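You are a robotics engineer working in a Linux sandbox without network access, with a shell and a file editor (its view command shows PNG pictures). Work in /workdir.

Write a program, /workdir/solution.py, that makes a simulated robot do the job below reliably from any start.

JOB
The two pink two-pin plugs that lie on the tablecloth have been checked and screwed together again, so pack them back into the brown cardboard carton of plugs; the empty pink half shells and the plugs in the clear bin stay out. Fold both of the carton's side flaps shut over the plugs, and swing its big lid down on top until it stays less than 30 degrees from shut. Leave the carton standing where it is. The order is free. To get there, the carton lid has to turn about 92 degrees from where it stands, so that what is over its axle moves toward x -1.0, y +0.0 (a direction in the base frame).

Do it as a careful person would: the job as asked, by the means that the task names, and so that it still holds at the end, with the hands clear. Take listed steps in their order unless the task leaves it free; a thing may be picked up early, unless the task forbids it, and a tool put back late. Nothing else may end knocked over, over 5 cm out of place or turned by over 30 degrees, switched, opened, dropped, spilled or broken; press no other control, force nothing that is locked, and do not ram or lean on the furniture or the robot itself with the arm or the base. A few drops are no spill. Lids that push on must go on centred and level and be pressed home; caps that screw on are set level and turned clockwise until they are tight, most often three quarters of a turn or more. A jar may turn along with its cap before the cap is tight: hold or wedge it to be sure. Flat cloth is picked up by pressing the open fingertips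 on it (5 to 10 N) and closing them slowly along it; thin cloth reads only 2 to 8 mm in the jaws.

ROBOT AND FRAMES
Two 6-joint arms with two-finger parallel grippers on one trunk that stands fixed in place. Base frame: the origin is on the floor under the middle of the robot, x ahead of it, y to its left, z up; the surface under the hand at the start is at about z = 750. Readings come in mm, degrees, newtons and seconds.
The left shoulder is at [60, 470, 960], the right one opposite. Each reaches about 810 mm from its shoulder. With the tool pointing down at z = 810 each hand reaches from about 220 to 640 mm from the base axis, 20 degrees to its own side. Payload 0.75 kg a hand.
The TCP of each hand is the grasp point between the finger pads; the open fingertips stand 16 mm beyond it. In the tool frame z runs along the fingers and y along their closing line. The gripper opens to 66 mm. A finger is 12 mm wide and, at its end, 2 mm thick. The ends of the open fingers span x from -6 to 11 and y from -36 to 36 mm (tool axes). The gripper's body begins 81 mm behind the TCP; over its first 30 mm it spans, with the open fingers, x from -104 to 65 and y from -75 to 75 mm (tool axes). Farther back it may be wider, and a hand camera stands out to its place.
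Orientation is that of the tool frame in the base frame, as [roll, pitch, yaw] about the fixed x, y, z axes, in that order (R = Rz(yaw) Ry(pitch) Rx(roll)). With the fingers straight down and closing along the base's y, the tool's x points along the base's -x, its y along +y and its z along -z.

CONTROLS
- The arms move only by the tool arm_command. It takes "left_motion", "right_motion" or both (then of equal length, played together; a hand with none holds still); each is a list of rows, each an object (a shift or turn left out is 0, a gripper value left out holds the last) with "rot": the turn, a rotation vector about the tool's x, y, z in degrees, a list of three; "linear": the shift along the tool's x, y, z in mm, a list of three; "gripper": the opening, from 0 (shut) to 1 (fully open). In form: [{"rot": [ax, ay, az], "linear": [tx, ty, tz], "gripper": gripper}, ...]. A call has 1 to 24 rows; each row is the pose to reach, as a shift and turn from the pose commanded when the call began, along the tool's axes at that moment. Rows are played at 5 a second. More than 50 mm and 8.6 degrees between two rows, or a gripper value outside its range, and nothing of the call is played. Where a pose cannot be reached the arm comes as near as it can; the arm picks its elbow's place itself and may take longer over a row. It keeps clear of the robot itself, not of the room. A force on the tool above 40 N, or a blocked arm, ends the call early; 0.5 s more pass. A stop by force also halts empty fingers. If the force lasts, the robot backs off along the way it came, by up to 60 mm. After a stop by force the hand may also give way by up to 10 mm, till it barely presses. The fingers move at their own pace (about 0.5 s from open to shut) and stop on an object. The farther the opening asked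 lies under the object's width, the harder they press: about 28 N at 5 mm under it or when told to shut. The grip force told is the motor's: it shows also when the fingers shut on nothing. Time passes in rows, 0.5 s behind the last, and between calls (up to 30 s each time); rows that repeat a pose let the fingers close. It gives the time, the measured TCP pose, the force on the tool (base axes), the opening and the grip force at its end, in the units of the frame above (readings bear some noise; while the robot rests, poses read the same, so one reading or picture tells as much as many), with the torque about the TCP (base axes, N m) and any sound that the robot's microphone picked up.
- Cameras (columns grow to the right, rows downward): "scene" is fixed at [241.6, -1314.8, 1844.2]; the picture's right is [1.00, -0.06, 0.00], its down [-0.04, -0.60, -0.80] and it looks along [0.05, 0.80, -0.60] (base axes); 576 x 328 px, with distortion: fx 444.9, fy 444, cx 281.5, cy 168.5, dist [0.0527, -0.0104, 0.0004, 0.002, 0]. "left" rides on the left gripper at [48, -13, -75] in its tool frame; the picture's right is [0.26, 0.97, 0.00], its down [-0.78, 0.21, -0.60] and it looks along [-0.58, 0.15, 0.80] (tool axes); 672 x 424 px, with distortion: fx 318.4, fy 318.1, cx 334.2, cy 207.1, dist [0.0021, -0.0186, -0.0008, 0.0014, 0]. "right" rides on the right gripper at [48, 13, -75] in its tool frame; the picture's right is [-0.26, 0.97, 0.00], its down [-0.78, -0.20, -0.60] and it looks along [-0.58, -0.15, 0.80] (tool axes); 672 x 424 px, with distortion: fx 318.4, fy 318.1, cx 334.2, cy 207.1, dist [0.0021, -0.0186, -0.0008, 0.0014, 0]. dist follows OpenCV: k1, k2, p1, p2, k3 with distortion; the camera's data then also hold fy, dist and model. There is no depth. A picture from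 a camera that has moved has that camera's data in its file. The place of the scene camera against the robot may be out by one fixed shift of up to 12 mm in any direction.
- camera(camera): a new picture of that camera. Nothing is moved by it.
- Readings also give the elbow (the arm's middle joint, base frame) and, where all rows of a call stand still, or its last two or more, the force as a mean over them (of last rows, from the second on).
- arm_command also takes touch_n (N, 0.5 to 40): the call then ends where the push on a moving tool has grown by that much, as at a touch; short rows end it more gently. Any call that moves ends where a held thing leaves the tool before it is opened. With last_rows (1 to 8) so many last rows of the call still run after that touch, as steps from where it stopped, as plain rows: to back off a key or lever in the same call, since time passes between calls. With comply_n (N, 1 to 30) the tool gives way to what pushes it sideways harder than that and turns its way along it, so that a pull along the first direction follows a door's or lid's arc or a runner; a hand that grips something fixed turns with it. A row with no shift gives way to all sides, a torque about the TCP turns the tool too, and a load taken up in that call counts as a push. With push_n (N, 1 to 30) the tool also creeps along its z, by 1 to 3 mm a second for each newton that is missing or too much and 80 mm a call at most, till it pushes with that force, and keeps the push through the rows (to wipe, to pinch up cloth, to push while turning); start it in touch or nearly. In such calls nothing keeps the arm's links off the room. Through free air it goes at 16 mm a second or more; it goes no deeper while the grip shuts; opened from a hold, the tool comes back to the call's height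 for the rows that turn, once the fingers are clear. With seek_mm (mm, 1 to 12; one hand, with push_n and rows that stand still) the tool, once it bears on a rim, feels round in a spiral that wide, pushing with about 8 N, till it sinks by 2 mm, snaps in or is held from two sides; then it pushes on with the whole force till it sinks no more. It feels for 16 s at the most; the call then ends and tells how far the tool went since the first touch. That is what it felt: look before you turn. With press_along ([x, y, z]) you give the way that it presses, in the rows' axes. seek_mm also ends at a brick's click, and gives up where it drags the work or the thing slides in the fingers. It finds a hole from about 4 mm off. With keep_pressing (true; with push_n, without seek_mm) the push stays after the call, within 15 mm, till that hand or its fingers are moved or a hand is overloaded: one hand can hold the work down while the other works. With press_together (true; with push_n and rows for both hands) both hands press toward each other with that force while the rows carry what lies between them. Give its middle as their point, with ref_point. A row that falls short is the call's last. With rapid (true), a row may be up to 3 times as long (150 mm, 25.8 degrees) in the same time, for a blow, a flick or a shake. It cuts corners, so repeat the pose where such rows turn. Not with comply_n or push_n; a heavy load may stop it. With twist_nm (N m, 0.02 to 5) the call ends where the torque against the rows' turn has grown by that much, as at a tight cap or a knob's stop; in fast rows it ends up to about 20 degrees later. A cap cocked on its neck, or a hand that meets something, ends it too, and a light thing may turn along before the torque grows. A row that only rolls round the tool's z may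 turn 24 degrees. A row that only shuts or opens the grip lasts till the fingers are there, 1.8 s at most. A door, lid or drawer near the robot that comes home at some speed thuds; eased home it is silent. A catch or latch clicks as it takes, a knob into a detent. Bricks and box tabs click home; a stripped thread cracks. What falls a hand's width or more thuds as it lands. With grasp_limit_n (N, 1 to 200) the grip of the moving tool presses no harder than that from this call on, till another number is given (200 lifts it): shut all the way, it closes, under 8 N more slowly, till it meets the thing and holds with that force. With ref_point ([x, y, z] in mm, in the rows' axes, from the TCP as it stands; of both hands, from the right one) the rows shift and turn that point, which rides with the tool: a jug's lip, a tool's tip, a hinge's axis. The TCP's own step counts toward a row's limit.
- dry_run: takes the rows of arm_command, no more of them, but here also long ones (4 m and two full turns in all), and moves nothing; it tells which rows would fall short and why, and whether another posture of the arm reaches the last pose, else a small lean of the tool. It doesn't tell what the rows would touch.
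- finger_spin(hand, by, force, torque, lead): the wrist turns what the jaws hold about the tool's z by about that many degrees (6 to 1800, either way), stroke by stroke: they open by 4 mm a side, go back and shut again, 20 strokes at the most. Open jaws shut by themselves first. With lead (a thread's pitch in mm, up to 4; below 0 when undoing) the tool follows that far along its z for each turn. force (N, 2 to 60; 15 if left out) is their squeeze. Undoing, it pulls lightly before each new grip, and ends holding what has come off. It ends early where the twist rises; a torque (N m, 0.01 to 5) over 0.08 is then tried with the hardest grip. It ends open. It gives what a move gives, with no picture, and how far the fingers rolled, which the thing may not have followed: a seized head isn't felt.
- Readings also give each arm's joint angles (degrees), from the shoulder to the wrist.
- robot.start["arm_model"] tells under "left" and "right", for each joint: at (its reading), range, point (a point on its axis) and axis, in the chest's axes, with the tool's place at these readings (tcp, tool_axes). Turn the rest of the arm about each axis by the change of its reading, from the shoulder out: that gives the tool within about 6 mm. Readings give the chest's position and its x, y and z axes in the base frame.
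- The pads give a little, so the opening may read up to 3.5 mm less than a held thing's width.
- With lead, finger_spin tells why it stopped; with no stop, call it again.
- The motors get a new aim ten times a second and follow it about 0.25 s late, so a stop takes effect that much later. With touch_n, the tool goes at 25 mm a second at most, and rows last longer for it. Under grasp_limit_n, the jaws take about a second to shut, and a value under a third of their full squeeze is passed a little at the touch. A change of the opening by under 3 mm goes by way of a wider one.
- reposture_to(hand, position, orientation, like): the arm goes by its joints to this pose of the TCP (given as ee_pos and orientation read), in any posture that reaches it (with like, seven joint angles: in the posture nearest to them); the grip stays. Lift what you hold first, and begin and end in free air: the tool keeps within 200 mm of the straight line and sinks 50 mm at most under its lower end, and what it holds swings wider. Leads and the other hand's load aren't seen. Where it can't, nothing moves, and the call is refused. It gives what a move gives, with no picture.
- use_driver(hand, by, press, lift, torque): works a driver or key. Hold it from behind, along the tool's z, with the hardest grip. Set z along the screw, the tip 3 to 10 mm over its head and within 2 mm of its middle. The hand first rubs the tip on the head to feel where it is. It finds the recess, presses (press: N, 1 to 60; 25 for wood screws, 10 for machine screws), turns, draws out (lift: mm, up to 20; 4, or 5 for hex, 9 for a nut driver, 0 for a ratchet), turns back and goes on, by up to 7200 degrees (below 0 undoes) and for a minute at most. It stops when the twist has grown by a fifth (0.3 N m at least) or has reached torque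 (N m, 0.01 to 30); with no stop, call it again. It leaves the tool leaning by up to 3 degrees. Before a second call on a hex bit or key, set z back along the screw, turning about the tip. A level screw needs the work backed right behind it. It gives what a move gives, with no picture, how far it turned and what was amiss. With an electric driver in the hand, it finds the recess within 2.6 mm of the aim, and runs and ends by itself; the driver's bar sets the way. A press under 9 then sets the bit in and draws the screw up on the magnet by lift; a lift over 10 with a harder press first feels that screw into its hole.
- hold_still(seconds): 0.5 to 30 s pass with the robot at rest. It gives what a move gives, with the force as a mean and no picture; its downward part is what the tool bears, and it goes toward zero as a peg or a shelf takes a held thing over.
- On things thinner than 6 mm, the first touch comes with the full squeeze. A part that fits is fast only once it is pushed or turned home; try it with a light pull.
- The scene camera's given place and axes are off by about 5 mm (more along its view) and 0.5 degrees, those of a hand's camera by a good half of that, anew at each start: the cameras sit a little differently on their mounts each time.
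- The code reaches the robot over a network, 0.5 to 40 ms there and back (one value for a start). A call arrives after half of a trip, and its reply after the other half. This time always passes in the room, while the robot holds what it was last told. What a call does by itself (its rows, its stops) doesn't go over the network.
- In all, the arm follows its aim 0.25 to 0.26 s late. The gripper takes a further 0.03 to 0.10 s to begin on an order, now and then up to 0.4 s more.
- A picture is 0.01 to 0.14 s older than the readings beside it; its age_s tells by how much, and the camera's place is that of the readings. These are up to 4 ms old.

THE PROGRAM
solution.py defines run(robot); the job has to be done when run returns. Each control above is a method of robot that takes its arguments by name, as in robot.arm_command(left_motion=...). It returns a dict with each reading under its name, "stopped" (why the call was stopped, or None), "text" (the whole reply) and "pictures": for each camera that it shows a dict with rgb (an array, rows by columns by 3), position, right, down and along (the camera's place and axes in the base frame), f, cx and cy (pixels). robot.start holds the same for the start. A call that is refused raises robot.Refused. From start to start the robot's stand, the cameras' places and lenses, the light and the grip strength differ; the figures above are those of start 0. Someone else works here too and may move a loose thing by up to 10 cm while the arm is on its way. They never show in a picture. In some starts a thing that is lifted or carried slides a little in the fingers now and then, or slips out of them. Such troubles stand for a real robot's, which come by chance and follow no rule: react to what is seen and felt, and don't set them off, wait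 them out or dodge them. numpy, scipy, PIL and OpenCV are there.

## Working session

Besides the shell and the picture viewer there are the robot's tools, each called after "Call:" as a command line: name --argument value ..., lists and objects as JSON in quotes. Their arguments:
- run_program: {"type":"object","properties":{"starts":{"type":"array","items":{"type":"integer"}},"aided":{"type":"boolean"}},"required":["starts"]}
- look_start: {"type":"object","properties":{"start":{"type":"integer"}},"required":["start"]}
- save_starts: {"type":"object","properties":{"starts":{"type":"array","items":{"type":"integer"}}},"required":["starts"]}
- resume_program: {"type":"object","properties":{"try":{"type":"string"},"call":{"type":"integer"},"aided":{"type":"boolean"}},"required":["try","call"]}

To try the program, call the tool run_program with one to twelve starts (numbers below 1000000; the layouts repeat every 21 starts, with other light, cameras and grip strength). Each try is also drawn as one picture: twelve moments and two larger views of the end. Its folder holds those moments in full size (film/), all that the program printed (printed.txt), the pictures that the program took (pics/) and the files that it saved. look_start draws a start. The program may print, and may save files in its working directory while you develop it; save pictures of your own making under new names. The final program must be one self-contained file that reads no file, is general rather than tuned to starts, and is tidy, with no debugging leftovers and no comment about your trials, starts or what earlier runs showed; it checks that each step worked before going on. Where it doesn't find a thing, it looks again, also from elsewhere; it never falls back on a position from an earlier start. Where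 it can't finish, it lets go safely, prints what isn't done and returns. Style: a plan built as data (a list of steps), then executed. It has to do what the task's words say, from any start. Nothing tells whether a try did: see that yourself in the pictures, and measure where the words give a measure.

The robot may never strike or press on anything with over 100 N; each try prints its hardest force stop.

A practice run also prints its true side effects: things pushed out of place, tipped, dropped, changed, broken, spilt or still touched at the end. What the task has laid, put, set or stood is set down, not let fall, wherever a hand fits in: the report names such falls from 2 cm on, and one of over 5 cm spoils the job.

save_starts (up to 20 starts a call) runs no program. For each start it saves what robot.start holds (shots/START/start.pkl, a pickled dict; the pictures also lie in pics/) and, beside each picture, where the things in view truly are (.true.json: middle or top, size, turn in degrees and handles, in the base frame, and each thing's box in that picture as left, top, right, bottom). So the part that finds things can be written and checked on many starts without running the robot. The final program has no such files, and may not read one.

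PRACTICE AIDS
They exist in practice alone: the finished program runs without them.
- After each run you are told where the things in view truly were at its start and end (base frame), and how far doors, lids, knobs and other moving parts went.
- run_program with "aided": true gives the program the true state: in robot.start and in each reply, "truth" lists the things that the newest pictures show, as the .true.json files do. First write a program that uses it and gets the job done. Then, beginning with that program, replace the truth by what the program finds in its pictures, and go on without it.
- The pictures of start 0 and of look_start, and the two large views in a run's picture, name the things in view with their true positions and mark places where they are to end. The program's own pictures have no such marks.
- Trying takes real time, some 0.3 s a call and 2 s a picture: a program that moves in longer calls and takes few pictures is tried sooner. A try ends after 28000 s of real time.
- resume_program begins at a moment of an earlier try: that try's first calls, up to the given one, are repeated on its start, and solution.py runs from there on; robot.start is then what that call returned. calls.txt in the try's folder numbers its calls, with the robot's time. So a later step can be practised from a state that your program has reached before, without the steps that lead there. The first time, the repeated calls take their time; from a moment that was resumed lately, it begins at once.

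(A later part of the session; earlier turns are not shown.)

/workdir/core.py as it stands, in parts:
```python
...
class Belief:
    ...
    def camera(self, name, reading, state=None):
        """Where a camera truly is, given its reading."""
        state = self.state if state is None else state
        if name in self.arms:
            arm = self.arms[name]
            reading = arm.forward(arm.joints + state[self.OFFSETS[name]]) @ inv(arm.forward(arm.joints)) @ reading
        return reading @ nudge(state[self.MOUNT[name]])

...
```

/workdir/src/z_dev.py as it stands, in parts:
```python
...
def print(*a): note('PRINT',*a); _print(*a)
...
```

Call:
run_program --starts '[101,1207,5333,18460,42019,77777,130542,299993,415820,563114,720009,888231]'

```text
start 101: the program ran to its end; ended at 183 s after 102 calls; force stops 0; side effects: none; picture: runs/016_start101/film.png
truly, at the start (base frame, mm): upper-row plug middle [450.0, -172.0, 754.0], turned 0.0 degrees; upper-row plug middle [350.0, -172.0, 754.0], turned 0.0 degrees; narrow carton flap middle [454.0, -47.0, 863.0], turned to 103.2 degrees (shut 0.0, open 120.0); wide carton flap middle [453.0, 149.0, 868.0], turned to 105.4 degrees (shut 0.0, open 120.0); carton lid middle [528.0, 52.0, 900.0], turned to 106.6 degrees (shut 0.0, open 150.0); carton lock tab middle [391.0, 41.0, 843.0], turned to 165.1 degrees (shut 0.0, open 120.0); new pink plug middle [430.0, -24.0, 795.0], turned -90.0 degrees; new pink plug middle [429.0, 90.0, 795.0], turned -90.0 degrees; new pink plug middle [429.0, 118.0, 795.0], turned -90.0 degrees; new pink plug middle [429.0, 62.0, 795.0], turned -90.0 degrees; new pink plug middle [430.0, 5.0, 795.0], turned -90.0 degrees; new pink plug middle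 [430.0, 34.0, 795.0], turned -90.0 degrees; plug cover middle [350.0, -172.0, 762.0], turned 0.0 degrees; plug pin middle [344.0, -149.0, 757.0], turned 0.0 degrees; plug pin middle [356.0, -149.0, 757.0], turned 0.0 degrees; cardboard divider middle [453.0, 49.0, 786.0], turned -90.0 degrees
truly, at the end (base frame, mm): upper-row plug middle [434.0, 22.0, 807.0], turned -91.0 degrees; upper-row plug middle [428.0, 73.0, 807.0], turned -90.0 degrees; narrow carton flap middle [455.0, -20.0, 842.0], turned to -0.0 degrees (shut 0.0, open 120.0); wide carton flap middle [455.0, 114.0, 842.0], turned to -0.0 degrees (shut 0.0, open 120.0); carton lid middle [455.0, 52.0, 858.0], turned to 13.3 degrees (shut 0.0, open 150.0); carton lock tab middle [392.0, 40.0, 843.0], turned to 165.1 degrees (shut 0.0, open 120.0); new pink plug middle [431.0, -24.0, 795.0], turned -90.0 degrees; new pink plug middle [431.0, 119.0, 795.0], turned -90.0 degrees; plug cover middle [428.0, 73.0, 815.0], turned -90.0 degrees; plug cover middle [434.0, 22.0, 815.0], turned -91.0 degrees; new pink plug middle [431.0, 5.0, 795.0], turned -90.0 degrees; new pink plug middle [431.0, 91.0, 795.0], turned -90.0 degrees; new pink plug middle [431.0, 34.0, 795.0], turned -90.0 degrees; new pink plug middle [432.0, 63.0, 795.0], turned -90.0 degrees; plug carton middle [456.0, 49.0, 796.0], turned -90.0 degrees
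truly, parts that move: narrow carton flap turns from 0 (shut) to 120 (open) degrees: 103.2 at the start, -0 to 103.2 on the way, -0 at the end; wide carton flap turns from 0 (shut) to 120 (open) degrees: 105.4 at the start, -0 to 105.4 on the way, -0 at the end; carton lid turns from 0 (shut) to 150 (open) degrees: 106.6 at the start, 13 to 106.7 on the way, 13.3 at the end; carton lock tab turns from 0 (shut) to 120 (open) degrees: 165.1 at the start, 165.1 to 165.1 on the way, 165.1 at the end
Done: both plugs are packed, the flaps are folded and the lid is shut.

start 1207: the program ran to its end; ended at 184 s after 103 calls; force stops 0; side effects: none; picture: runs/016_start1207/film.png
truly, at the start (base frame, mm): upper-row plug middle [450.0, -222.0, 754.0], turned 0.0 degrees; upper-row plug middle [350.0, -222.0, 754.0], turned 0.0 degrees; narrow carton flap middle [454.0, -97.0, 863.0], turned to 103.2 degrees (shut 0.0, open 120.0); wide carton flap middle [453.0, 99.0, 868.0], turned to 105.4 degrees (shut 0.0, open 120.0); carton lid middle [528.0, 2.0, 900.0], turned to 106.6 degrees (shut 0.0, open 150.0); carton lock tab middle [391.0, -9.0, 843.0], turned to 165.1 degrees (shut 0.0, open 120.0); new pink plug middle [430.0, -74.0, 795.0], turned -90.0 degrees; new pink plug middle [430.0, -45.0, 795.0], turned -90.0 degrees; plug cover middle [350.0, -222.0, 762.0], turned 0.0 degrees; new pink plug middle [429.0, 68.0, 795.0], turned -90.0 degrees; plug pin middle [344.0, -199.0, 757.0], turned 0.0 degrees; new pink plug middle [429.0, 40.0, 795.0], turned -90.0 degrees; plug pin middle [356.0, -199.0, 757.0], turned 0.0 degrees; new pink plug middle [430.0, -16.0, 795.0], turned -90.0 degrees; new pink plug middle [429.0, 12.0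, 795.0], turned -90.0 degrees; plug cover middle [450.0, -222.0, 762.0], turned 0.0 degrees
truly, at the end (base frame, mm): upper-row plug middle [434.0, -28.0, 807.0], turned -91.0 degrees; narrow carton flap middle [456.0, -70.0, 842.0], turned to -0.0 degrees (shut 0.0, open 120.0); wide carton flap middle [455.0, 64.0, 842.0], turned to -0.0 degrees (shut 0.0, open 120.0); carton lid middle [455.0, 2.0, 858.0], turned to 13.3 degrees (shut 0.0, open 150.0); carton lock tab middle [393.0, -9.0, 843.0], turned to 165.1 degrees (shut 0.0, open 120.0); new pink plug middle [432.0, -74.0, 795.0], turned -90.0 degrees; new pink plug middle [431.0, 68.0, 795.0], turned -90.0 degrees; plug cover middle [434.0, -28.0, 815.0], turned -90.0 degrees; plug cover middle [434.0, 25.0, 815.0], turned -89.0 degrees; new pink plug middle [432.0, -45.0, 795.0], turned -90.0 degrees; new pink plug middle [431.0, 40.0, 795.0], turned -90.0 degrees; new pink plug middle [431.0, -16.0, 795.0], turned -89.0 degrees; new pink plug middle [431.0, 12.0, 795.0], turned -90.0 degrees; plug carton middle [456.0, 0.0, 796.0], turned -90.0 degrees
truly, parts that move: narrow carton flap turns from 0 (shut) to 120 (open) degrees: 103.2 at the start, -0 to 103.2 on the way, -0 at the end; wide carton flap turns from 0 (shut) to 120 (open) degrees: 105.4 at the start, -0 to 105.4 on the way, -0 at the end; carton lid turns from 0 (shut) to 150 (open) degrees: 106.6 at the start, 13.1 to 106.7 on the way, 13.3 at the end; carton lock tab turns from 0 (shut) to 120 (open) degrees: 165.1 at the start, 165.1 to 165.1 on the way, 165.1 at the end
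Done: both plugs are packed, the flaps are folded and the lid is shut.

start 5333: the program ran to its end; ended at 178 s after 100 calls; force stops 0; side effects: none; picture: runs/016_start5333/film.png
truly, at the start (base frame, mm): upper-row plug middle [450.0, -172.0, 754.0], turned 0.0 degrees; upper-row plug middle [350.0, -172.0, 754.0], turned 0.0 degrees; narrow carton flap middle [454.0, -47.0, 863.0], turned to 103.2 degrees (shut 0.0, open 120.0); wide carton flap middle [453.0, 149.0, 868.0], turned to 105.4 degrees (shut 0.0, open 120.0); carton lid middle [528.0, 53.0, 900.0], turned to 106.6 degrees (shut 0.0, open 150.0); carton lock tab middle [391.0, 41.0, 843.0], turned to 165.1 degrees (shut 0.0, open 120.0); plug cover middle [350.0, -172.0, 762.0], turned 0.0 degrees; plug pin middle [344.0, -149.0, 757.0], turned 0.0 degrees; plug pin middle [356.0, -149.0, 757.0], turned 0.0 degrees; new pink plug middle [429.0, 118.0, 795.0], turned -90.0 degrees; new pink plug middle [430.0, -24.0, 795.0], turned -90.0 degrees; new pink plug middle [429.0, 90.0, 795.0], turned -90.0 degrees; new pink plug middle [430.0, 5.0, 795.0], turned -90.0 degrees; new pink plug middle [429.0, 62.0, 795.0], turned -90.0 degrees; new pink plug middle [430.0, 34.0, 795.0], turned -90.0 degrees; plug cover middle [450.0, -172.0, 762.0], turned 0.0 degrees
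truly, at the end (base frame, mm): upper-row plug middle [432.0, 17.0, 807.0], turned -90.0 degrees; narrow carton flap middle [455.0, -20.0, 842.0], turned to -0.0 degrees (shut 0.0, open 120.0); wide carton flap middle [454.0, 114.0, 842.0], turned to -0.0 degrees (shut 0.0, open 120.0); carton lid middle [455.0, 52.0, 858.0], turned to 13.3 degrees (shut 0.0, open 150.0); carton lock tab middle [392.0, 41.0, 843.0], turned to 165.1 degrees (shut 0.0, open 120.0); new pink plug middle [430.0, 118.0, 795.0], turned -90.0 degrees; new pink plug middle [431.0, -24.0, 795.0], turned -90.0 degrees; plug cover middle [432.0, 17.0, 815.0], turned -90.0 degrees; plug cover middle [434.0, 71.0, 815.0], turned -90.0 degrees; new pink plug middle [431.0, 90.0, 795.0], turned -90.0 degrees; new pink plug middle [431.0, 6.0, 795.0], turned -90.0 degrees; new pink plug middle [431.0, 63.0, 795.0], turned -90.0 degrees; new pink plug middle [431.0, 33.0, 795.0], turned -90.0 degrees; plug carton middle [455.0, 50.0, 796.0], turned -90.0 degrees
truly, parts that move: narrow carton flap turns from 0 (shut) to 120 (open) degrees: 103.2 at the start, -0 to 103.2 on the way, -0 at the end; wide carton flap turns from 0 (shut) to 120 (open) degrees: 105.4 at the start, -0 to 105.4 on the way, -0 at the end; carton lid turns from 0 (shut) to 150 (open) degrees: 106.6 at the start, 13.1 to 106.7 on the way, 13.3 at the end; carton lock tab turns from 0 (shut) to 120 (open) degrees: 165.1 at the start, 165.1 to 165.1 on the way, 165.1 at the end
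Done: both plugs are packed, the flaps are folded and the lid is shut.

start 18460: the program ran to its end; ended at 183 s after 106 calls; force stops 0; side effects: none; picture: runs/016_start18460/film.png
truly, at the start (base frame, mm): upper-row plug middle [450.0, -222.0, 754.0], turned 0.0 degrees; upper-row plug middle [350.0, -222.0, 754.0], turned 0.0 degrees; narrow carton flap middle [454.0, -97.0, 863.0], turned to 103.2 degrees (shut 0.0, open 120.0); wide carton flap middle [453.0, 99.0, 868.0], turned to 105.4 degrees (shut 0.0, open 120.0); carton lid middle [528.0, 2.0, 900.0], turned to 106.6 degrees (shut 0.0, open 150.0); carton lock tab middle [391.0, -9.0, 843.0], turned to 165.1 degrees (shut 0.0, open 120.0); new pink plug middle [429.0, 68.0, 795.0], turned -90.0 degrees; new pink plug middle [429.0, 40.0, 795.0], turned -90.0 degrees; new pink plug middle [429.0, 12.0, 795.0], turned -90.0 degrees; new pink plug middle [430.0, -74.0, 795.0], turned -90.0 degrees; new pink plug middle [430.0, -45.0, 795.0], turned -90.0 degrees; new pink plug middle [430.0, -16.0, 795.0], turned -90.0 degrees; plug pin middle [344.0, -199.0, 757.0], turned 0.0 degrees; plug cover middle [350.0, -222.0, 762.0], turned 0.0 degrees; cardboard divider middle [453.0, -1.0, 786.0], turned -90.0 degrees; plug pin middle [356.0, -199.0, 757.0], turned 0.0 degrees
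truly, at the end (base frame, mm): upper-row plug middle [432.0, -26.0, 807.0], turned -89.0 degrees; upper-row plug middle [430.0, 27.0, 807.0], turned -89.0 degrees; narrow carton flap middle [456.0, -70.0, 842.0], turned to -0.0 degrees (shut 0.0, open 120.0); wide carton flap middle [455.0, 64.0, 842.0], turned to -0.0 degrees (shut 0.0, open 120.0); carton lid middle [455.0, 2.0, 858.0], turned to 13.3 degrees (shut 0.0, open 150.0); carton lock tab middle [392.0, -9.0, 843.0], turned to 165.1 degrees (shut 0.0, open 120.0); new pink plug middle [431.0, 68.0, 795.0], turned -90.0 degrees; new pink plug middle [431.0, -74.0, 795.0], turned -90.0 degrees; plug cover middle [430.0, 27.0, 815.0], turned -89.0 degrees; plug cover middle [432.0, -26.0, 815.0], turned -89.0 degrees; new pink plug middle [431.0, 40.0, 795.0], turned -90.0 degrees; new pink plug middle [432.0, -45.0, 795.0], turned -90.0 degrees; new pink plug middle [431.0, -17.0, 795.0], turned -90.0 degrees; new pink plug middle [431.0, 12.0, 795.0], turned -90.0 degrees; plug carton middle [456.0, 0.0, 796.0], turned -90.0 degrees
truly, parts that move: narrow carton flap turns from 0 (shut) to 120 (open) degrees: 103.2 at the start, -0 to 103.2 on the way, -0 at the end; wide carton flap turns from 0 (shut) to 120 (open) degrees: 105.4 at the start, -0 to 105.4 on the way, -0 at the end; carton lid turns from 0 (shut) to 150 (open) degrees: 106.6 at the start, 13.1 to 106.7 on the way, 13.3 at the end; carton lock tab turns from 0 (shut) to 120 (open) degrees: 165.1 at the start, 165.1 to 165.1 on the way, 165.1 at the end
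Done: both plugs are packed, the flaps are folded and the lid is shut.

start 42019: the program ran to its end; ended at 184 s after 105 calls; force stops 0; side effects: none; picture: runs/016_start42019/film.png
truly, at the start (base frame, mm): upper-row plug middle [450.0, -172.0, 754.0], turned 0.0 degrees; upper-row plug middle [350.0, -172.0, 754.0], turned 0.0 degrees; narrow carton flap middle [454.0, -47.0, 863.0], turned to 103.2 degrees (shut 0.0, open 120.0); wide carton flap middle [453.0, 149.0, 868.0], turned to 105.4 degrees (shut 0.0, open 120.0); carton lid middle [528.0, 52.0, 900.0], turned to 106.6 degrees (shut 0.0, open 150.0); carton lock tab middle [391.0, 41.0, 843.0], turned to 165.1 degrees (shut 0.0, open 120.0); new pink plug middle [429.0, 90.0, 795.0], turned -90.0 degrees; new pink plug middle [429.0, 118.0, 795.0], turned -90.0 degrees; new pink plug middle [429.0, 62.0, 795.0], turned -90.0 degrees; new pink plug middle [430.0, 34.0, 795.0], turned -90.0 degrees; plug cover middle [350.0, -172.0, 762.0], turned 0.0 degrees; new pink plug middle [430.0, -24.0, 795.0], turned -90.0 degrees; new pink plug middle [430.0, 5.0, 795.0], turned -90.0 degrees; plug pin middle [344.0, -149.0, 757.0], turned 0.0 degrees; plug pin middle [356.0, -149.0, 757.0], turned 0.0 degrees; cardboard divider middle [453.0, 49.0, 786.0], turned -90.0 degrees
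truly, at the end (base frame, mm): upper-row plug middle [432.0, 22.0, 807.0], turned -89.0 degrees; narrow carton flap middle [456.0, -20.0, 842.0], turned to -0.0 degrees (shut 0.0, open 120.0); wide carton flap middle [455.0, 114.0, 842.0], turned to -0.0 degrees (shut 0.0, open 120.0); carton lid middle [455.0, 52.0, 858.0], turned to 13.3 degrees (shut 0.0, open 150.0); carton lock tab middle [393.0, 40.0, 843.0], turned to 165.1 degrees (shut 0.0, open 120.0); new pink plug middle [431.0, 118.0, 795.0], turned -90.0 degrees; new pink plug middle [432.0, -25.0, 795.0], turned -90.0 degrees; plug cover middle [434.0, 74.0, 815.0], turned -90.0 degrees; plug cover middle [432.0, 22.0, 815.0], turned -90.0 degrees; new pink plug middle [432.0, 90.0, 795.0], turned -90.0 degrees; new pink plug middle [432.0, 5.0, 795.0], turned -90.0 degrees; new pink plug middle [433.0, 63.0, 795.0], turned -90.0 degrees; new pink plug middle [432.0, 33.0, 795.0], turned -90.0 degrees; plug carton middle [456.0, 49.0, 796.0], turned -90.0 degrees
truly, parts that move: narrow carton flap turns from 0 (shut) to 120 (open) degrees: 103.2 at the start, -0 to 103.2 on the way, -0 at the end; wide carton flap turns from 0 (shut) to 120 (open) degrees: 105.4 at the start, -0 to 105.4 on the way, -0 at the end; carton lid turns from 0 (shut) to 150 (open) degrees: 106.6 at the start, 13 to 106.7 on the way, 13.3 at the end; carton lock tab turns from 0 (shut) to 120 (open) degrees: 165.1 at the start, 165.1 to 165.1 on the way, 165.1 at the end
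Done: both plugs are packed, the flaps are folded and the lid is shut.

start 77777: the program ran to its end; ended at 182 s after 106 calls; force stops 0; side effects: none; picture: runs/016_start77777/film.png
truly, at the start (base frame, mm): upper-row plug middle [450.0, -172.0, 754.0], turned 0.0 degrees; upper-row plug middle [350.0, -172.0, 754.0], turned 0.0 degrees; narrow carton flap middle [454.0, -47.0, 863.0], turned to 103.2 degrees (shut 0.0, open 120.0); wide carton flap middle [453.0, 149.0, 868.0], turned to 105.4 degrees (shut 0.0, open 120.0); carton lid middle [528.0, 52.0, 900.0], turned to 106.6 degrees (shut 0.0, open 150.0); carton lock tab middle [391.0, 41.0, 843.0], turned to 165.1 degrees (shut 0.0, open 120.0); new pink plug middle [430.0, -24.0, 795.0], turned -90.0 degrees; new pink plug middle [430.0, 5.0, 795.0], turned -90.0 degrees; plug cover middle [350.0, -172.0, 762.0], turned 0.0 degrees; plug pin middle [344.0, -149.0, 757.0], turned 0.0 degrees; plug pin middle [356.0, -149.0, 757.0], turned 0.0 degrees; new pink plug middle [430.0, 34.0, 795.0], turned -90.0 degrees; new pink plug middle [429.0, 118.0, 795.0], turned -90.0 degrees; new pink plug middle [429.0, 90.0, 795.0], turned -90.0 degrees; new pink plug middle [429.0, 62.0, 795.0], turned -90.0 degrees; cardboard divider middle [453.0, 49.0, 786.0], turned -90.0 degrees
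truly, at the end (base frame, mm): upper-row plug middle [432.0, 18.0, 807.0], turned -91.0 degrees; upper-row plug middle [430.0, 75.0, 807.0], turned -90.0 degrees; narrow carton flap middle [456.0, -20.0, 842.0], turned to -0.0 degrees (shut 0.0, open 120.0); wide carton flap middle [455.0, 114.0, 842.0], turned to -0.0 degrees (shut 0.0, open 120.0); carton lid middle [455.0, 52.0, 858.0], turned to 13.3 degrees (shut 0.0, open 150.0); carton lock tab middle [393.0, 41.0, 843.0], turned to 165.1 degrees (shut 0.0, open 120.0); new pink plug middle [432.0, 124.0, 795.0], turned -85.0 degrees; new pink plug middle [432.0, -24.0, 795.0], turned -90.0 degrees; plug cover middle [430.0, 75.0, 815.0], turned -90.0 degrees; plug cover middle [432.0, 18.0, 815.0], turned -91.0 degrees; new pink plug middle [431.0, 94.0, 795.0], turned -89.0 degrees; new pink plug middle [432.0, 4.0, 795.0], turned -90.0 degrees; new pink plug middle [432.0, 64.0, 795.0], turned -90.0 degrees; new pink plug middle [431.0, 34.0, 795.0], turned -90.0 degrees; plug carton middle [456.0, 50.0, 796.0], turned -90.0 degrees
truly, parts that move: narrow carton flap turns from 0 (shut) to 120 (open) degrees: 103.2 at the start, -0 to 103.2 on the way, -0 at the end; wide carton flap turns from 0 (shut) to 120 (open) degrees: 105.4 at the start, -0 to 105.4 on the way, -0 at the end; carton lid turns from 0 (shut) to 150 (open) degrees: 106.6 at the start, 13.1 to 106.7 on the way, 13.3 at the end; carton lock tab turns from 0 (shut) to 120 (open) degrees: 165.1 at the start, 165.1 to 165.1 on the way, 165.1 at the end
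Done: both plugs are packed, the flaps are folded and the lid is shut.

start 130542: the program ran to its end; ended at 180 s after 99 calls; force stops 0; side effects: none; picture: runs/016_start130542/film.png
truly, at the start (base frame, mm): upper-row plug middle [450.0, -272.0, 754.0], turned 0.0 degrees; plug carton top [454.0, -50.0, 752.0], turned -90.0 degrees; upper-row plug middle [350.0, -272.0, 754.0], turned 0.0 degrees; narrow carton flap middle [454.0, -147.0, 863.0], turned to 103.2 degrees (shut 0.0, open 120.0); wide carton flap middle [453.0, 49.0, 868.0], turned to 105.4 degrees (shut 0.0, open 120.0); carton lid middle [528.0, -47.0, 900.0], turned to 106.6 degrees (shut 0.0, open 150.0); carton lock tab middle [391.0, -59.0, 843.0], turned to 165.1 degrees (shut 0.0, open 120.0); new pink plug middle [429.0, 18.0, 795.0], turned -90.0 degrees; new pink plug middle [429.0, -10.0, 795.0], turned -90.0 degrees; plug cover middle [350.0, -272.0, 762.0], turned 0.0 degrees; new pink plug middle [430.0, -124.0, 795.0], turned -90.0 degrees; new pink plug middle [429.0, -38.0, 795.0], turned -90.0 degrees; plug pin middle [344.0, -249.0, 757.0], turned 0.0 degrees; plug pin middle [356.0, -249.0, 757.0], turned 0.0 degrees; new pink plug middle [430.0, -66.0, 795.0], turned -90.0 degrees; new pink plug middle [430.0, -95.0, 795.0], turned -90.0 degrees
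truly, at the end (base frame, mm): upper-row plug middle [437.0, -79.0, 807.0], turned -89.0 degrees; upper-row plug middle [437.0, -26.0, 807.0], turned -89.0 degrees; narrow carton flap middle [455.0, -119.0, 842.0], turned to -0.0 degrees (shut 0.0, open 120.0); wide carton flap middle [454.0, 15.0, 842.0], turned to -0.0 degrees (shut 0.0, open 120.0); carton lid middle [454.0, -47.0, 858.0], turned to 13.3 degrees (shut 0.0, open 150.0); carton lock tab middle [392.0, -58.0, 843.0], turned to 165.1 degrees (shut 0.0, open 120.0); new pink plug middle [431.0, -123.0, 795.0], turned -90.0 degrees; new pink plug middle [430.0, 19.0, 795.0], turned -90.0 degrees; plug cover middle [437.0, -79.0, 815.0], turned -89.0 degrees; plug cover middle [437.0, -26.0, 815.0], turned -89.0 degrees; new pink plug middle [431.0, -94.0, 795.0], turned -90.0 degrees; new pink plug middle [430.0, -10.0, 795.0], turned -90.0 degrees; plug pin middle [459.0, -73.0, 809.0], turned -91.0 degrees; new pink plug middle [430.0, -66.0, 795.0], turned -90.0 degrees; new pink plug middle [431.0, -37.0, 795.0], turned -90.0 degrees; cardboard divider middle [455.0, -50.0, 786.0], turned -90.0 degrees
truly, parts that move: narrow carton flap turns from 0 (shut) to 120 (open) degrees: 103.2 at the start, -0 to 103.2 on the way, -0 at the end; wide carton flap turns from 0 (shut) to 120 (open) degrees: 105.4 at the start, -0 to 105.4 on the way, -0 at the end; carton lid turns from 0 (shut) to 150 (open) degrees: 106.6 at the start, 13.1 to 106.7 on the way, 13.3 at the end; carton lock tab turns from 0 (shut) to 120 (open) degrees: 165.1 at the start, 165.1 to 165.1 on the way, 165.1 at the end; red wire root turns from -90 (shut) to 90 (open) degrees: -0 at the start, -0 to -0 on the way, -0 at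 the end; terminal screw turns from 720 (shut) to 0 (open) degrees: 720 at the start, 720 to 720 on the way, 720 at the end; red wire turns from -90 (shut) to 90 (open) degrees: -0 at the start, -0 to -0 on the way, -0 at the end
Done: both plugs are packed, the flaps are folded and the lid is shut.

start 299993: the program ran to its end; ended at 182 s after 101 calls; force stops 0; side effects: none; picture: runs/016_start299993/film.png
truly, at the start (base frame, mm): upper-row plug middle [450.0, -172.0, 754.0], turned 0.0 degrees; upper-row plug middle [350.0, -172.0, 754.0], turned 0.0 degrees; narrow carton flap middle [454.0, -47.0, 863.0], turned to 103.2 degrees (shut 0.0, open 120.0); wide carton flap middle [453.0, 149.0, 868.0], turned to 105.4 degrees (shut 0.0, open 120.0); carton lid middle [528.0, 52.0, 900.0], turned to 106.6 degrees (shut 0.0, open 150.0); carton lock tab middle [391.0, 41.0, 843.0], turned to 165.1 degrees (shut 0.0, open 120.0); new pink plug middle [429.0, 118.0, 795.0], turned -90.0 degrees; new pink plug middle [429.0, 90.0, 795.0], turned -90.0 degrees; new pink plug middle [429.0, 62.0, 795.0], turned -90.0 degrees; new pink plug middle [430.0, -24.0, 795.0], turned -90.0 degrees; new pink plug middle [430.0, 5.0, 795.0], turned -90.0 degrees; new pink plug middle [430.0, 34.0, 795.0], turned -90.0 degrees; plug cover middle [350.0, -172.0, 762.0], turned 0.0 degrees; plug pin middle [344.0, -149.0, 757.0], turned 0.0 degrees; plug pin middle [356.0, -149.0, 757.0], turned 0.0 degrees; cardboard divider middle [453.0, 49.0, 786.0], turned -90.0 degrees
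truly, at the end (base frame, mm): upper-row plug middle [428.0, 19.0, 807.0], turned -91.0 degrees; upper-row plug middle [430.0, 74.0, 807.0], turned -90.0 degrees; narrow carton flap middle [455.0, -20.0, 842.0], turned to -0.0 degrees (shut 0.0, open 120.0); wide carton flap middle [454.0, 114.0, 842.0], turned to -0.0 degrees (shut 0.0, open 120.0); carton lid middle [455.0, 52.0, 858.0], turned to 13.3 degrees (shut 0.0, open 150.0); carton lock tab middle [392.0, 40.0, 843.0], turned to 165.1 degrees (shut 0.0, open 120.0); new pink plug middle [431.0, 122.0, 795.0], turned -85.0 degrees; plug cover middle [430.0, 74.0, 815.0], turned -90.0 degrees; new pink plug middle [431.0, -25.0, 795.0], turned -90.0 degrees; plug cover middle [428.0, 19.0, 815.0], turned -91.0 degrees; new pink plug middle [431.0, 92.0, 795.0], turned -89.0 degrees; new pink plug middle [431.0, 4.0, 795.0], turned -90.0 degrees; new pink plug middle [431.0, 63.0, 795.0], turned -90.0 degrees; new pink plug middle [430.0, 32.0, 795.0], turned -90.0 degrees; cardboard divider middle [455.0, 49.0, 786.0], turned -90.0 degrees; plug carton middle [455.0, 49.0, 796.0], turned -90.0 degrees
truly, parts that move: narrow carton flap turns from 0 (shut) to 120 (open) degrees: 103.2 at the start, -0 to 103.2 on the way, -0 at the end; wide carton flap turns from 0 (shut) to 120 (open) degrees: 105.4 at the start, -0 to 105.4 on the way, -0 at the end; carton lid turns from 0 (shut) to 150 (open) degrees: 106.6 at the start, 13 to 106.7 on the way, 13.3 at the end; carton lock tab turns from 0 (shut) to 120 (open) degrees: 165.1 at the start, 165.1 to 165.1 on the way, 165.1 at the end
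Done: both plugs are packed, the flaps are folded and the lid is shut.

start 415820: the program ran to its end; ended at 187 s after 112 calls; force stops 1, the hardest at 40 N; side effects: none; picture: runs/016_start415820/film.png
truly, at the start (base frame, mm): upper-row plug middle [450.0, -172.0, 754.0], turned 0.0 degrees; upper-row plug middle [350.0, -172.0, 754.0], turned 0.0 degrees; narrow carton flap middle [454.0, -47.0, 863.0], turned to 103.2 degrees (shut 0.0, open 120.0); wide carton flap middle [453.0, 149.0, 868.0], turned to 105.4 degrees (shut 0.0, open 120.0); carton lid middle [528.0, 52.0, 900.0], turned to 106.6 degrees (shut 0.0, open 150.0); carton lock tab middle [391.0, 41.0, 843.0], turned to 165.1 degrees (shut 0.0, open 120.0); new pink plug middle [429.0, 118.0, 795.0], turned -90.0 degrees; new pink plug middle [429.0, 90.0, 795.0], turned -90.0 degrees; plug cover middle [350.0, -172.0, 762.0], turned 0.0 degrees; plug pin middle [344.0, -149.0, 757.0], turned 0.0 degrees; new pink plug middle [429.0, 62.0, 795.0], turned -90.0 degrees; plug pin middle [356.0, -149.0, 757.0], turned 0.0 degrees; new pink plug middle [430.0, -24.0, 795.0], turned -90.0 degrees; new pink plug middle [430.0, 34.0, 795.0], turned -90.0 degrees; new pink plug middle [430.0, 5.0, 795.0], turned -90.0 degrees; cardboard divider middle [453.0, 49.0, 786.0], turned -90.0 degrees
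truly, at the end (base frame, mm): upper-row plug middle [432.0, 12.0, 807.0], turned -89.0 degrees; narrow carton flap middle [456.0, -20.0, 842.0], turned to -0.0 degrees (shut 0.0, open 120.0); wide carton flap middle [455.0, 114.0, 842.0], turned to -0.0 degrees (shut 0.0, open 120.0); carton lid middle [455.0, 51.0, 858.0], turned to 13.3 degrees (shut 0.0, open 150.0); carton lock tab middle [392.0, 40.0, 843.0], turned to 165.1 degrees (shut 0.0, open 120.0); new pink plug middle [431.0, 117.0, 795.0], turned -90.0 degrees; new pink plug middle [431.0, -25.0, 795.0], turned -90.0 degrees; plug cover middle [432.0, 12.0, 815.0], turned -89.0 degrees; plug cover middle [434.0, 65.0, 815.0], turned -91.0 degrees; new pink plug middle [431.0, 89.0, 795.0], turned -90.0 degrees; new pink plug middle [432.0, 6.0, 795.0], turned -90.0 degrees; new pink plug middle [431.0, 61.0, 795.0], turned -90.0 degrees; new pink plug middle [431.0, 33.0, 795.0], turned -90.0 degrees; plug carton middle [456.0, 49.0, 796.0], turned -90.0 degrees
truly, parts that move: narrow carton flap turns from 0 (shut) to 120 (open) degrees: 103.2 at the start, -0 to 103.2 on the way, -0 at the end; wide carton flap turns from 0 (shut) to 120 (open) degrees: 105.4 at the start, -0 to 105.4 on the way, -0 at the end; carton lid turns from 0 (shut) to 150 (open) degrees: 106.6 at the start, 13 to 106.7 on the way, 13.3 at the end; carton lock tab turns from 0 (shut) to 120 (open) degrees: 165.1 at the start, 165.1 to 165.1 on the way, 165.1 at the end
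pack the first plug: the right arm was halted: stopped in row 2 (right hand): the force on the tool passed its limit at 40 N (the readings are from after the stop); the commanded pose is now the measured one
Done: both plugs are packed, the flaps are folded and the lid is shut.

start 563114: the program ran to its end; ended at 177 s after 101 calls; force stops 0; side effects: none; picture: runs/016_start563114/film.png
truly, at the start (base frame, mm): upper-row plug middle [450.0, -172.0, 754.0], turned 0.0 degrees; upper-row plug middle [350.0, -172.0, 754.0], turned 0.0 degrees; narrow carton flap middle [454.0, -47.0, 863.0], turned to 103.2 degrees (shut 0.0, open 120.0); wide carton flap middle [453.0, 149.0, 868.0], turned to 105.4 degrees (shut 0.0, open 120.0); carton lid middle [528.0, 53.0, 900.0], turned to 106.6 degrees (shut 0.0, open 150.0); carton lock tab middle [391.0, 41.0, 843.0], turned to 165.1 degrees (shut 0.0, open 120.0); new pink plug middle [430.0, -24.0, 795.0], turned -90.0 degrees; new pink plug middle [429.0, 118.0, 795.0], turned -90.0 degrees; new pink plug middle [429.0, 90.0, 795.0], turned -90.0 degrees; new pink plug middle [429.0, 62.0, 795.0], turned -90.0 degrees; new pink plug middle [430.0, 5.0, 795.0], turned -90.0 degrees; plug cover middle [350.0, -172.0, 762.0], turned 0.0 degrees; plug pin middle [344.0, -149.0, 757.0], turned 0.0 degrees; new pink plug middle [430.0, 34.0, 795.0], turned -90.0 degrees; plug pin middle [356.0, -149.0, 757.0], turned 0.0 degrees; cardboard divider middle [453.0, 49.0, 786.0], turned -90.0 degrees
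truly, at the end (base frame, mm): upper-row plug middle [429.0, 21.0, 807.0], turned -90.0 degrees; upper-row plug middle [427.0, 73.0, 807.0], turned -89.0 degrees; narrow carton flap middle [455.0, -20.0, 842.0], turned to -0.0 degrees (shut 0.0, open 120.0); wide carton flap middle [454.0, 114.0, 842.0], turned to -0.0 degrees (shut 0.0, open 120.0); carton lid middle [454.0, 52.0, 858.0], turned to 13.3 degrees (shut 0.0, open 150.0); carton lock tab middle [392.0, 40.0, 843.0], turned to 165.1 degrees (shut 0.0, open 120.0); new pink plug middle [430.0, 118.0, 795.0], turned -90.0 degrees; plug cover middle [427.0, 73.0, 815.0], turned -89.0 degrees; new pink plug middle [431.0, -25.0, 795.0], turned -90.0 degrees; plug cover middle [429.0, 21.0, 815.0], turned -90.0 degrees; new pink plug middle [431.0, 90.0, 795.0], turned -90.0 degrees; new pink plug middle [431.0, 4.0, 795.0], turned -90.0 degrees; new pink plug middle [431.0, 62.0, 795.0], turned -90.0 degrees; new pink plug middle [431.0, 33.0, 795.0], turned -90.0 degrees; plug carton middle [455.0, 49.0, 796.0], turned -90.0 degrees
truly, parts that move: narrow carton flap turns from 0 (shut) to 120 (open) degrees: 103.2 at the start, -0 to 103.2 on the way, -0 at the end; wide carton flap turns from 0 (shut) to 120 (open) degrees: 105.4 at the start, -0 to 105.4 on the way, -0 at the end; carton lid turns from 0 (shut) to 150 (open) degrees: 106.6 at the start, 13 to 106.7 on the way, 13.3 at the end; carton lock tab turns from 0 (shut) to 120 (open) degrees: 165.1 at the start, 165.1 to 165.1 on the way, 165.1 at the end; white wire turns from -90 (shut) to 90 (open) degrees: -0 at the start, -0 to -0 on the way, -0 at the end
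Done: both plugs are packed, the flaps are folded and the lid is shut.

start 720009: the program ran to its end; ended at 186 s after 104 calls; force stops 0; side effects: none; picture: runs/016_start720009/film.png
truly, at the start (base frame, mm): upper-row plug middle [450.0, -272.0, 754.0], turned 0.0 degrees; upper-row plug middle [350.0, -272.0, 754.0], turned 0.0 degrees; narrow carton flap middle [454.0, -147.0, 863.0], turned to 103.2 degrees (shut 0.0, open 120.0); wide carton flap middle [453.0, 49.0, 868.0], turned to 105.4 degrees (shut 0.0, open 120.0); carton lid middle [528.0, -47.0, 900.0], turned to 106.6 degrees (shut 0.0, open 150.0); carton lock tab middle [391.0, -59.0, 843.0], turned to 165.1 degrees (shut 0.0, open 120.0); new pink plug middle [429.0, 18.0, 795.0], turned -90.0 degrees; new pink plug middle [429.0, -10.0, 795.0], turned -90.0 degrees; new pink plug middle [429.0, -38.0, 795.0], turned -90.0 degrees; plug cover middle [350.0, -272.0, 762.0], turned 0.0 degrees; plug pin middle [344.0, -249.0, 757.0], turned 0.0 degrees; new pink plug middle [430.0, -66.0, 795.0], turned -90.0 degrees; plug pin middle [356.0, -249.0, 757.0], turned 0.0 degrees; new pink plug middle [430.0, -124.0, 795.0], turned -90.0 degrees; new pink plug middle [430.0, -95.0, 795.0], turned -90.0 degrees; plug cover middle [450.0, -272.0, 762.0], turned 0.0 degrees
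truly, at the end (base frame, mm): upper-row plug middle [430.0, -81.0, 807.0], turned -92.0 degrees; upper-row plug middle [431.0, -27.0, 807.0], turned -89.0 degrees; narrow carton flap middle [455.0, -119.0, 842.0], turned to -0.0 degrees (shut 0.0, open 120.0); wide carton flap middle [454.0, 15.0, 842.0], turned to -0.0 degrees (shut 0.0, open 120.0); carton lid middle [454.0, -47.0, 858.0], turned to 13.3 degrees (shut 0.0, open 150.0); carton lock tab middle [392.0, -59.0, 843.0], turned to 165.1 degrees (shut 0.0, open 120.0); new pink plug middle [430.0, 19.0, 795.0], turned -90.0 degrees; new pink plug middle [431.0, -124.0, 795.0], turned -90.0 degrees; plug cover middle [431.0, -27.0, 815.0], turned -89.0 degrees; plug cover middle [430.0, -81.0, 815.0], turned -92.0 degrees; new pink plug middle [430.0, -9.0, 795.0], turned -90.0 degrees; new pink plug middle [431.0, -95.0, 795.0], turned -90.0 degrees; plug pin middle [453.0, -87.0, 809.0], turned -90.0 degrees; plug pin middle [453.0, -75.0, 809.0], turned -90.0 degrees; new pink plug middle [430.0, -37.0, 795.0], turned -90.0 degrees; new pink plug middle [430.0, -66.0, 795.0], turned -90.0 degrees
truly, parts that move: narrow carton flap turns from 0 (shut) to 120 (open) degrees: 103.2 at the start, -0 to 103.2 on the way, -0 at the end; wide carton flap turns from 0 (shut) to 120 (open) degrees: 105.4 at the start, -0 to 105.4 on the way, -0 at the end; carton lid turns from 0 (shut) to 150 (open) degrees: 106.6 at the start, 13.1 to 106.7 on the way, 13.3 at the end; carton lock tab turns from 0 (shut) to 120 (open) degrees: 165.1 at the start, 165.1 to 165.1 on the way, 165.1 at the end; red wire root turns from -90 (shut) to 90 (open) degrees: -0 at the start, -0 to -0 on the way, -0 at the end; terminal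 screw turns from 720 (shut) to 0 (open) degrees: 720 at the start, 720 to 720 on the way, 720 at the end; white wire root turns from -90 (shut) to 90 (open) degrees: 0 at the start, 0 to 0 on the way, 0 at the end
Done: both plugs are packed, the flaps are folded and the lid is shut.

start 888231: the program ran to its end; ended at 187 s after 105 calls; force stops 0; side effects: none; picture: runs/016_start888231/film.png
truly, at the start (base frame, mm): upper-row plug middle [450.0, -222.0, 754.0], turned 0.0 degrees; upper-row plug middle [350.0, -222.0, 754.0], turned 0.0 degrees; narrow carton flap middle [454.0, -97.0, 863.0], turned to 103.2 degrees (shut 0.0, open 120.0); wide carton flap middle [453.0, 99.0, 868.0], turned to 105.4 degrees (shut 0.0, open 120.0); carton lid middle [528.0, 2.0, 900.0], turned to 106.6 degrees (shut 0.0, open 150.0); carton lock tab middle [391.0, -9.0, 843.0], turned to 165.1 degrees (shut 0.0, open 120.0); plug cover middle [350.0, -222.0, 762.0], turned 0.0 degrees; new pink plug middle [429.0, 68.0, 795.0], turned -90.0 degrees; new pink plug middle [430.0, -74.0, 795.0], turned -90.0 degrees; plug pin middle [344.0, -199.0, 757.0], turned 0.0 degrees; new pink plug middle [429.0, 40.0, 795.0], turned -90.0 degrees; plug pin middle [356.0, -199.0, 757.0], turned 0.0 degrees; new pink plug middle [430.0, -45.0, 795.0], turned -90.0 degrees; new pink plug middle [429.0, 12.0, 795.0], turned -90.0 degrees; new pink plug middle [430.0, -16.0, 795.0], turned -90.0 degrees; plug cover middle [450.0, -222.0, 762.0], turned 0.0 degrees
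truly, at the end (base frame, mm): upper-row plug middle [430.0, -28.0, 807.0], turned -89.0 degrees; upper-row plug middle [432.0, 22.0, 807.0], turned -89.0 degrees; narrow carton flap middle [455.0, -70.0, 842.0], turned to -0.0 degrees (shut 0.0, open 120.0); wide carton flap middle [454.0, 64.0, 842.0], turned to -0.0 degrees (shut 0.0, open 120.0); carton lid middle [454.0, 2.0, 858.0], turned to 13.3 degrees (shut 0.0, open 150.0); carton lock tab middle [392.0, -9.0, 843.0], turned to 165.1 degrees (shut 0.0, open 120.0); new pink plug middle [430.0, 68.0, 795.0], turned -90.0 degrees; new pink plug middle [431.0, -74.0, 795.0], turned -90.0 degrees; plug cover middle [432.0, 22.0, 815.0], turned -89.0 degrees; plug cover middle [430.0, -28.0, 815.0], turned -89.0 degrees; new pink plug middle [431.0, 38.0, 795.0], turned -90.0 degrees; new pink plug middle [431.0, -46.0, 795.0], turned -90.0 degrees; new pink plug middle [431.0, 10.0, 795.0], turned -90.0 degrees; new pink plug middle [431.0, -18.0, 795.0], turned -90.0 degrees; plug carton middle [455.0, 0.0, 796.0], turned -90.0 degrees
truly, parts that move: narrow carton flap turns from 0 (shut) to 120 (open) degrees: 103.2 at the start, -0 to 103.2 on the way, -0 at the end; wide carton flap turns from 0 (shut) to 120 (open) degrees: 105.4 at the start, -0 to 105.4 on the way, -0 at the end; carton lid turns from 0 (shut) to 150 (open) degrees: 106.6 at the start, 13.1 to 106.7 on the way, 13.3 at the end; carton lock tab turns from 0 (shut) to 120 (open) degrees: 165.1 at the start, 165.1 to 165.1 on the way, 165.1 at the end
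Done: both plugs are packed, the flaps are folded and the lid is shut.
```

```bash
cd /workdir; cp solution.py final_016.py; ls runs/016_start415820 runs/016_start415820/film; ls runs/016_start415820/pics | tr '\n' ' '; sed -n 36,62p runs/016_start415820/calls.txt | cut -c1-220
```

```text
runs/016_start415820:
calls.txt
film
film.png
pics
printed.txt
solution.py

runs/016_start415820/film:
00_0s.png
01_6s.png
02_22s.png
03_36s.png
04_53s.png
05_74s.png
06_87s.png
07_107s.png
08_124s.png
09_140s.png
10_167s.png
11_187s.png
000_left.json 000_left.png 000_right.json 000_right.png 000_scene.json 000_scene.png 001_scene.json 001_scene.png 005_left.json 005_left.png 007_left.json 007_left.png 010_left.json 010_left.png 014_left.json 014_left.png 017_left.json 017_left.png 019_left.json 019_left.png 023_right.json 023_right.png 025_right.json 025_right.png 028_right.json 028_right.png 031_right.json 031_right.png 034_right.json 034_right.png 036_right.json 036_right.png 039_right.json 039_right.png 041_right.json 041_right.png 054_left.json 054_left.png 061_left.json 061_left.png 072_left.json 072_left.png 074_right.json 074_right.png 077_right.json 077_right.png 090_left.json 090_left.png 101_left.json 101_left.png 104_left.json 104_left.png 113_right.json 113_right.png 116_right.json 116_right.png 125_left.json 125_left.png 128_right.json 128_right.png 136_left.json 136_left.png 36 60.6 s arm_command
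37 62.0 s arm_command
38 63.5 s arm_command
39 64.8 s arm_command
40 66.3 s arm_command
41 68.8 s arm_command
42 73.6 s arm_command
43 73.6 s camera
44 75.2 s arm_command
45 76.2 s arm_command
46 77.6 s arm_command
47 78.5 s arm_command
48 80.3 s arm_command
49 80.3 s camera
50 82.0 s arm_command
51 83.1 s arm_command
52 84.1 s arm_command
53 86.6 s arm_command
54 87.7 s arm_command
55 89.8 s arm_command
56 92.8 s arm_command
57 93.9 s arm_command
58 93.9 s camera
59 96.4 s arm_command
60 96.4 s camera
61 100.4 s arm_command
62 100.5 s camera
```

View /workdir/runs/016_start415820/film.png

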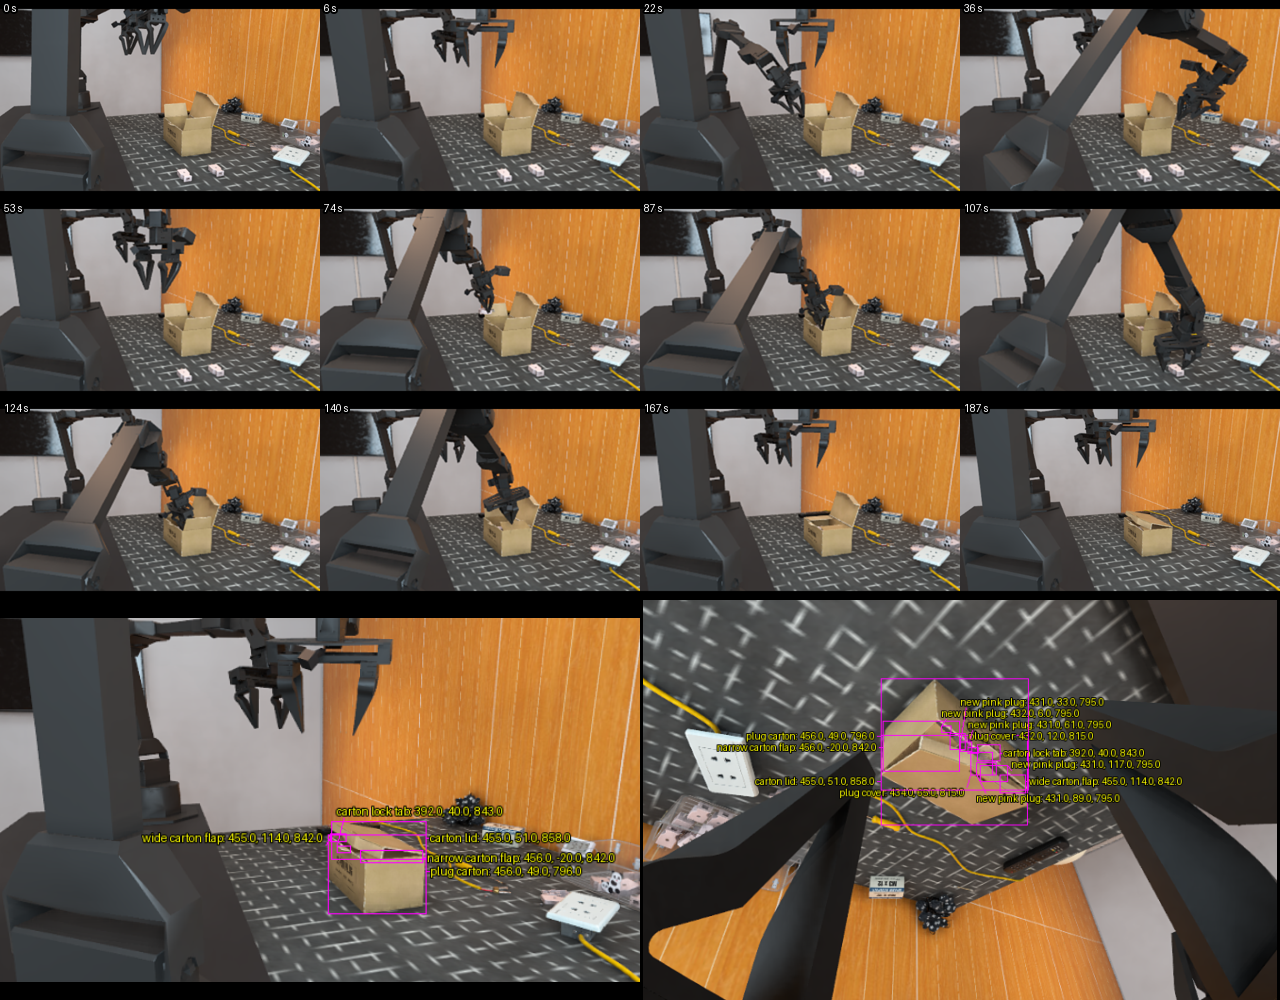

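```bash
cd /workdir; cat > solution.py <<'E'
def run(robot):
    s = robot.start
    print({k: s[k] for k in s if k.startswith('right_') or k in ('stopped', 'clock')})
    for c in ('left', 'right', 'scene'):
        robot.camera(camera=c)
E
```

```text
(no output)
```

Call:
resume_program --try "runs/016_start415820" --call 44

```text
start 415820: the program ran to its end; ended at 75 s after 3 calls; force stops 0; side effects: boxed plug is still touched; boxed plug cover is still touched; picture: runs/017_start415820/film.png
truly, at the start (base frame, mm): upper-row plug middle [450.0, -172.0, 754.0], turned 0.0 degrees; upper-row plug middle [350.0, -172.0, 754.0], turned 0.0 degrees; narrow carton flap middle [454.0, -47.0, 863.0], turned to 103.2 degrees (shut 0.0, open 120.0); wide carton flap middle [453.0, 149.0, 868.0], turned to 105.4 degrees (shut 0.0, open 120.0); carton lid middle [528.0, 52.0, 900.0], turned to 106.6 degrees (shut 0.0, open 150.0); carton lock tab middle [391.0, 41.0, 843.0], turned to 165.1 degrees (shut 0.0, open 120.0); new pink plug middle [429.0, 118.0, 795.0], turned -90.0 degrees; new pink plug middle [429.0, 90.0, 795.0], turned -90.0 degrees; plug cover middle [350.0, -172.0, 762.0], turned 0.0 degrees; plug pin middle [344.0, -149.0, 757.0], turned 0.0 degrees; new pink plug middle [429.0, 62.0, 795.0], turned -90.0 degrees; plug pin middle [356.0, -149.0, 757.0], turned 0.0 degrees; new pink plug middle [430.0, -24.0, 795.0], turned -90.0 degrees; new pink plug middle [430.0, 34.0, 795.0], turned -90.0 degrees; new pink plug middle [430.0, 5.0, 795.0], turned -90.0 degrees; cardboard divider middle [453.0, 49.0, 786.0], turned -90.0 degrees
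truly, at the end (base frame, mm): upper-row plug middle [450.0, -172.0, 754.0], turned 0.0 degrees; plug carton top [454.0, 50.0, 752.0], turned -90.0 degrees; upper-row plug middle [432.0, 71.0, 869.0], turned -90.0 degrees; narrow carton flap middle [454.0, -47.0, 863.0], turned to 103.2 degrees (shut 0.0, open 120.0); wide carton flap middle [453.0, 149.0, 868.0], turned to 105.4 degrees (shut 0.0, open 120.0); carton lid middle [528.0, 52.0, 900.0], turned to 106.6 degrees (shut 0.0, open 150.0); plug cover middle [433.0, 70.0, 877.0], turned -90.0 degrees; case screw middle [434.0, 71.0, 873.0], turned -90.0 degrees; plug pin middle [455.0, 77.0, 872.0], turned -92.0 degrees; plug pin middle [455.0, 64.0, 870.0], turned -92.0 degrees; carton lock tab middle [391.0, 41.0, 843.0], turned to 165.1 degrees (shut 0.0, open 120.0); new pink plug middle [429.0, 62.0, 795.0], turned -90.0 degrees; new pink plug middle [429.0, 90.0, 795.0], turned -90.0 degrees; new pink plug middle [430.0, 34.0, 795.0], turned -90.0 degrees; cardboard divider middle [453.0, 49.0, 786.0], turned -90.0 degrees; plug carton middle [454.0, 50.0, 796.0], turned -90.0 degrees
truly, parts that move: narrow carton flap turns from 0 (shut) to 120 (open) degrees: 103.2 at the start, 103.2 to 103.2 on the way, 103.2 at the end; wide carton flap turns from 0 (shut) to 120 (open) degrees: 105.4 at the start, 105.4 to 105.4 on the way, 105.4 at the end; carton lid turns from 0 (shut) to 150 (open) degrees: 106.6 at the start, 106.6 to 106.6 on the way, 106.6 at the end; carton lock tab turns from 0 (shut) to 120 (open) degrees: 165.1 at the start, 165.1 to 165.1 on the way, 165.1 at the end
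{'stopped': None, 'clock': 75.1, 'right_ee_pos': [438.6, 68.3, 886.5], 'right_orientation': [166.4, 19.5, 172.6], 'right_force': [-18.2, -29.2, -2.6], 'right_torque': [0.19, -0.23, 0.02], 'right_finger_gap': 27.0, 'right_grip_force': 26.0, 'right_joint angles': [58.3, 58.9, 0.0, 30.0, -12.1, 70.8, 65.3], 'right_elbow': [212.1, -228.2, 1063.7]}
```

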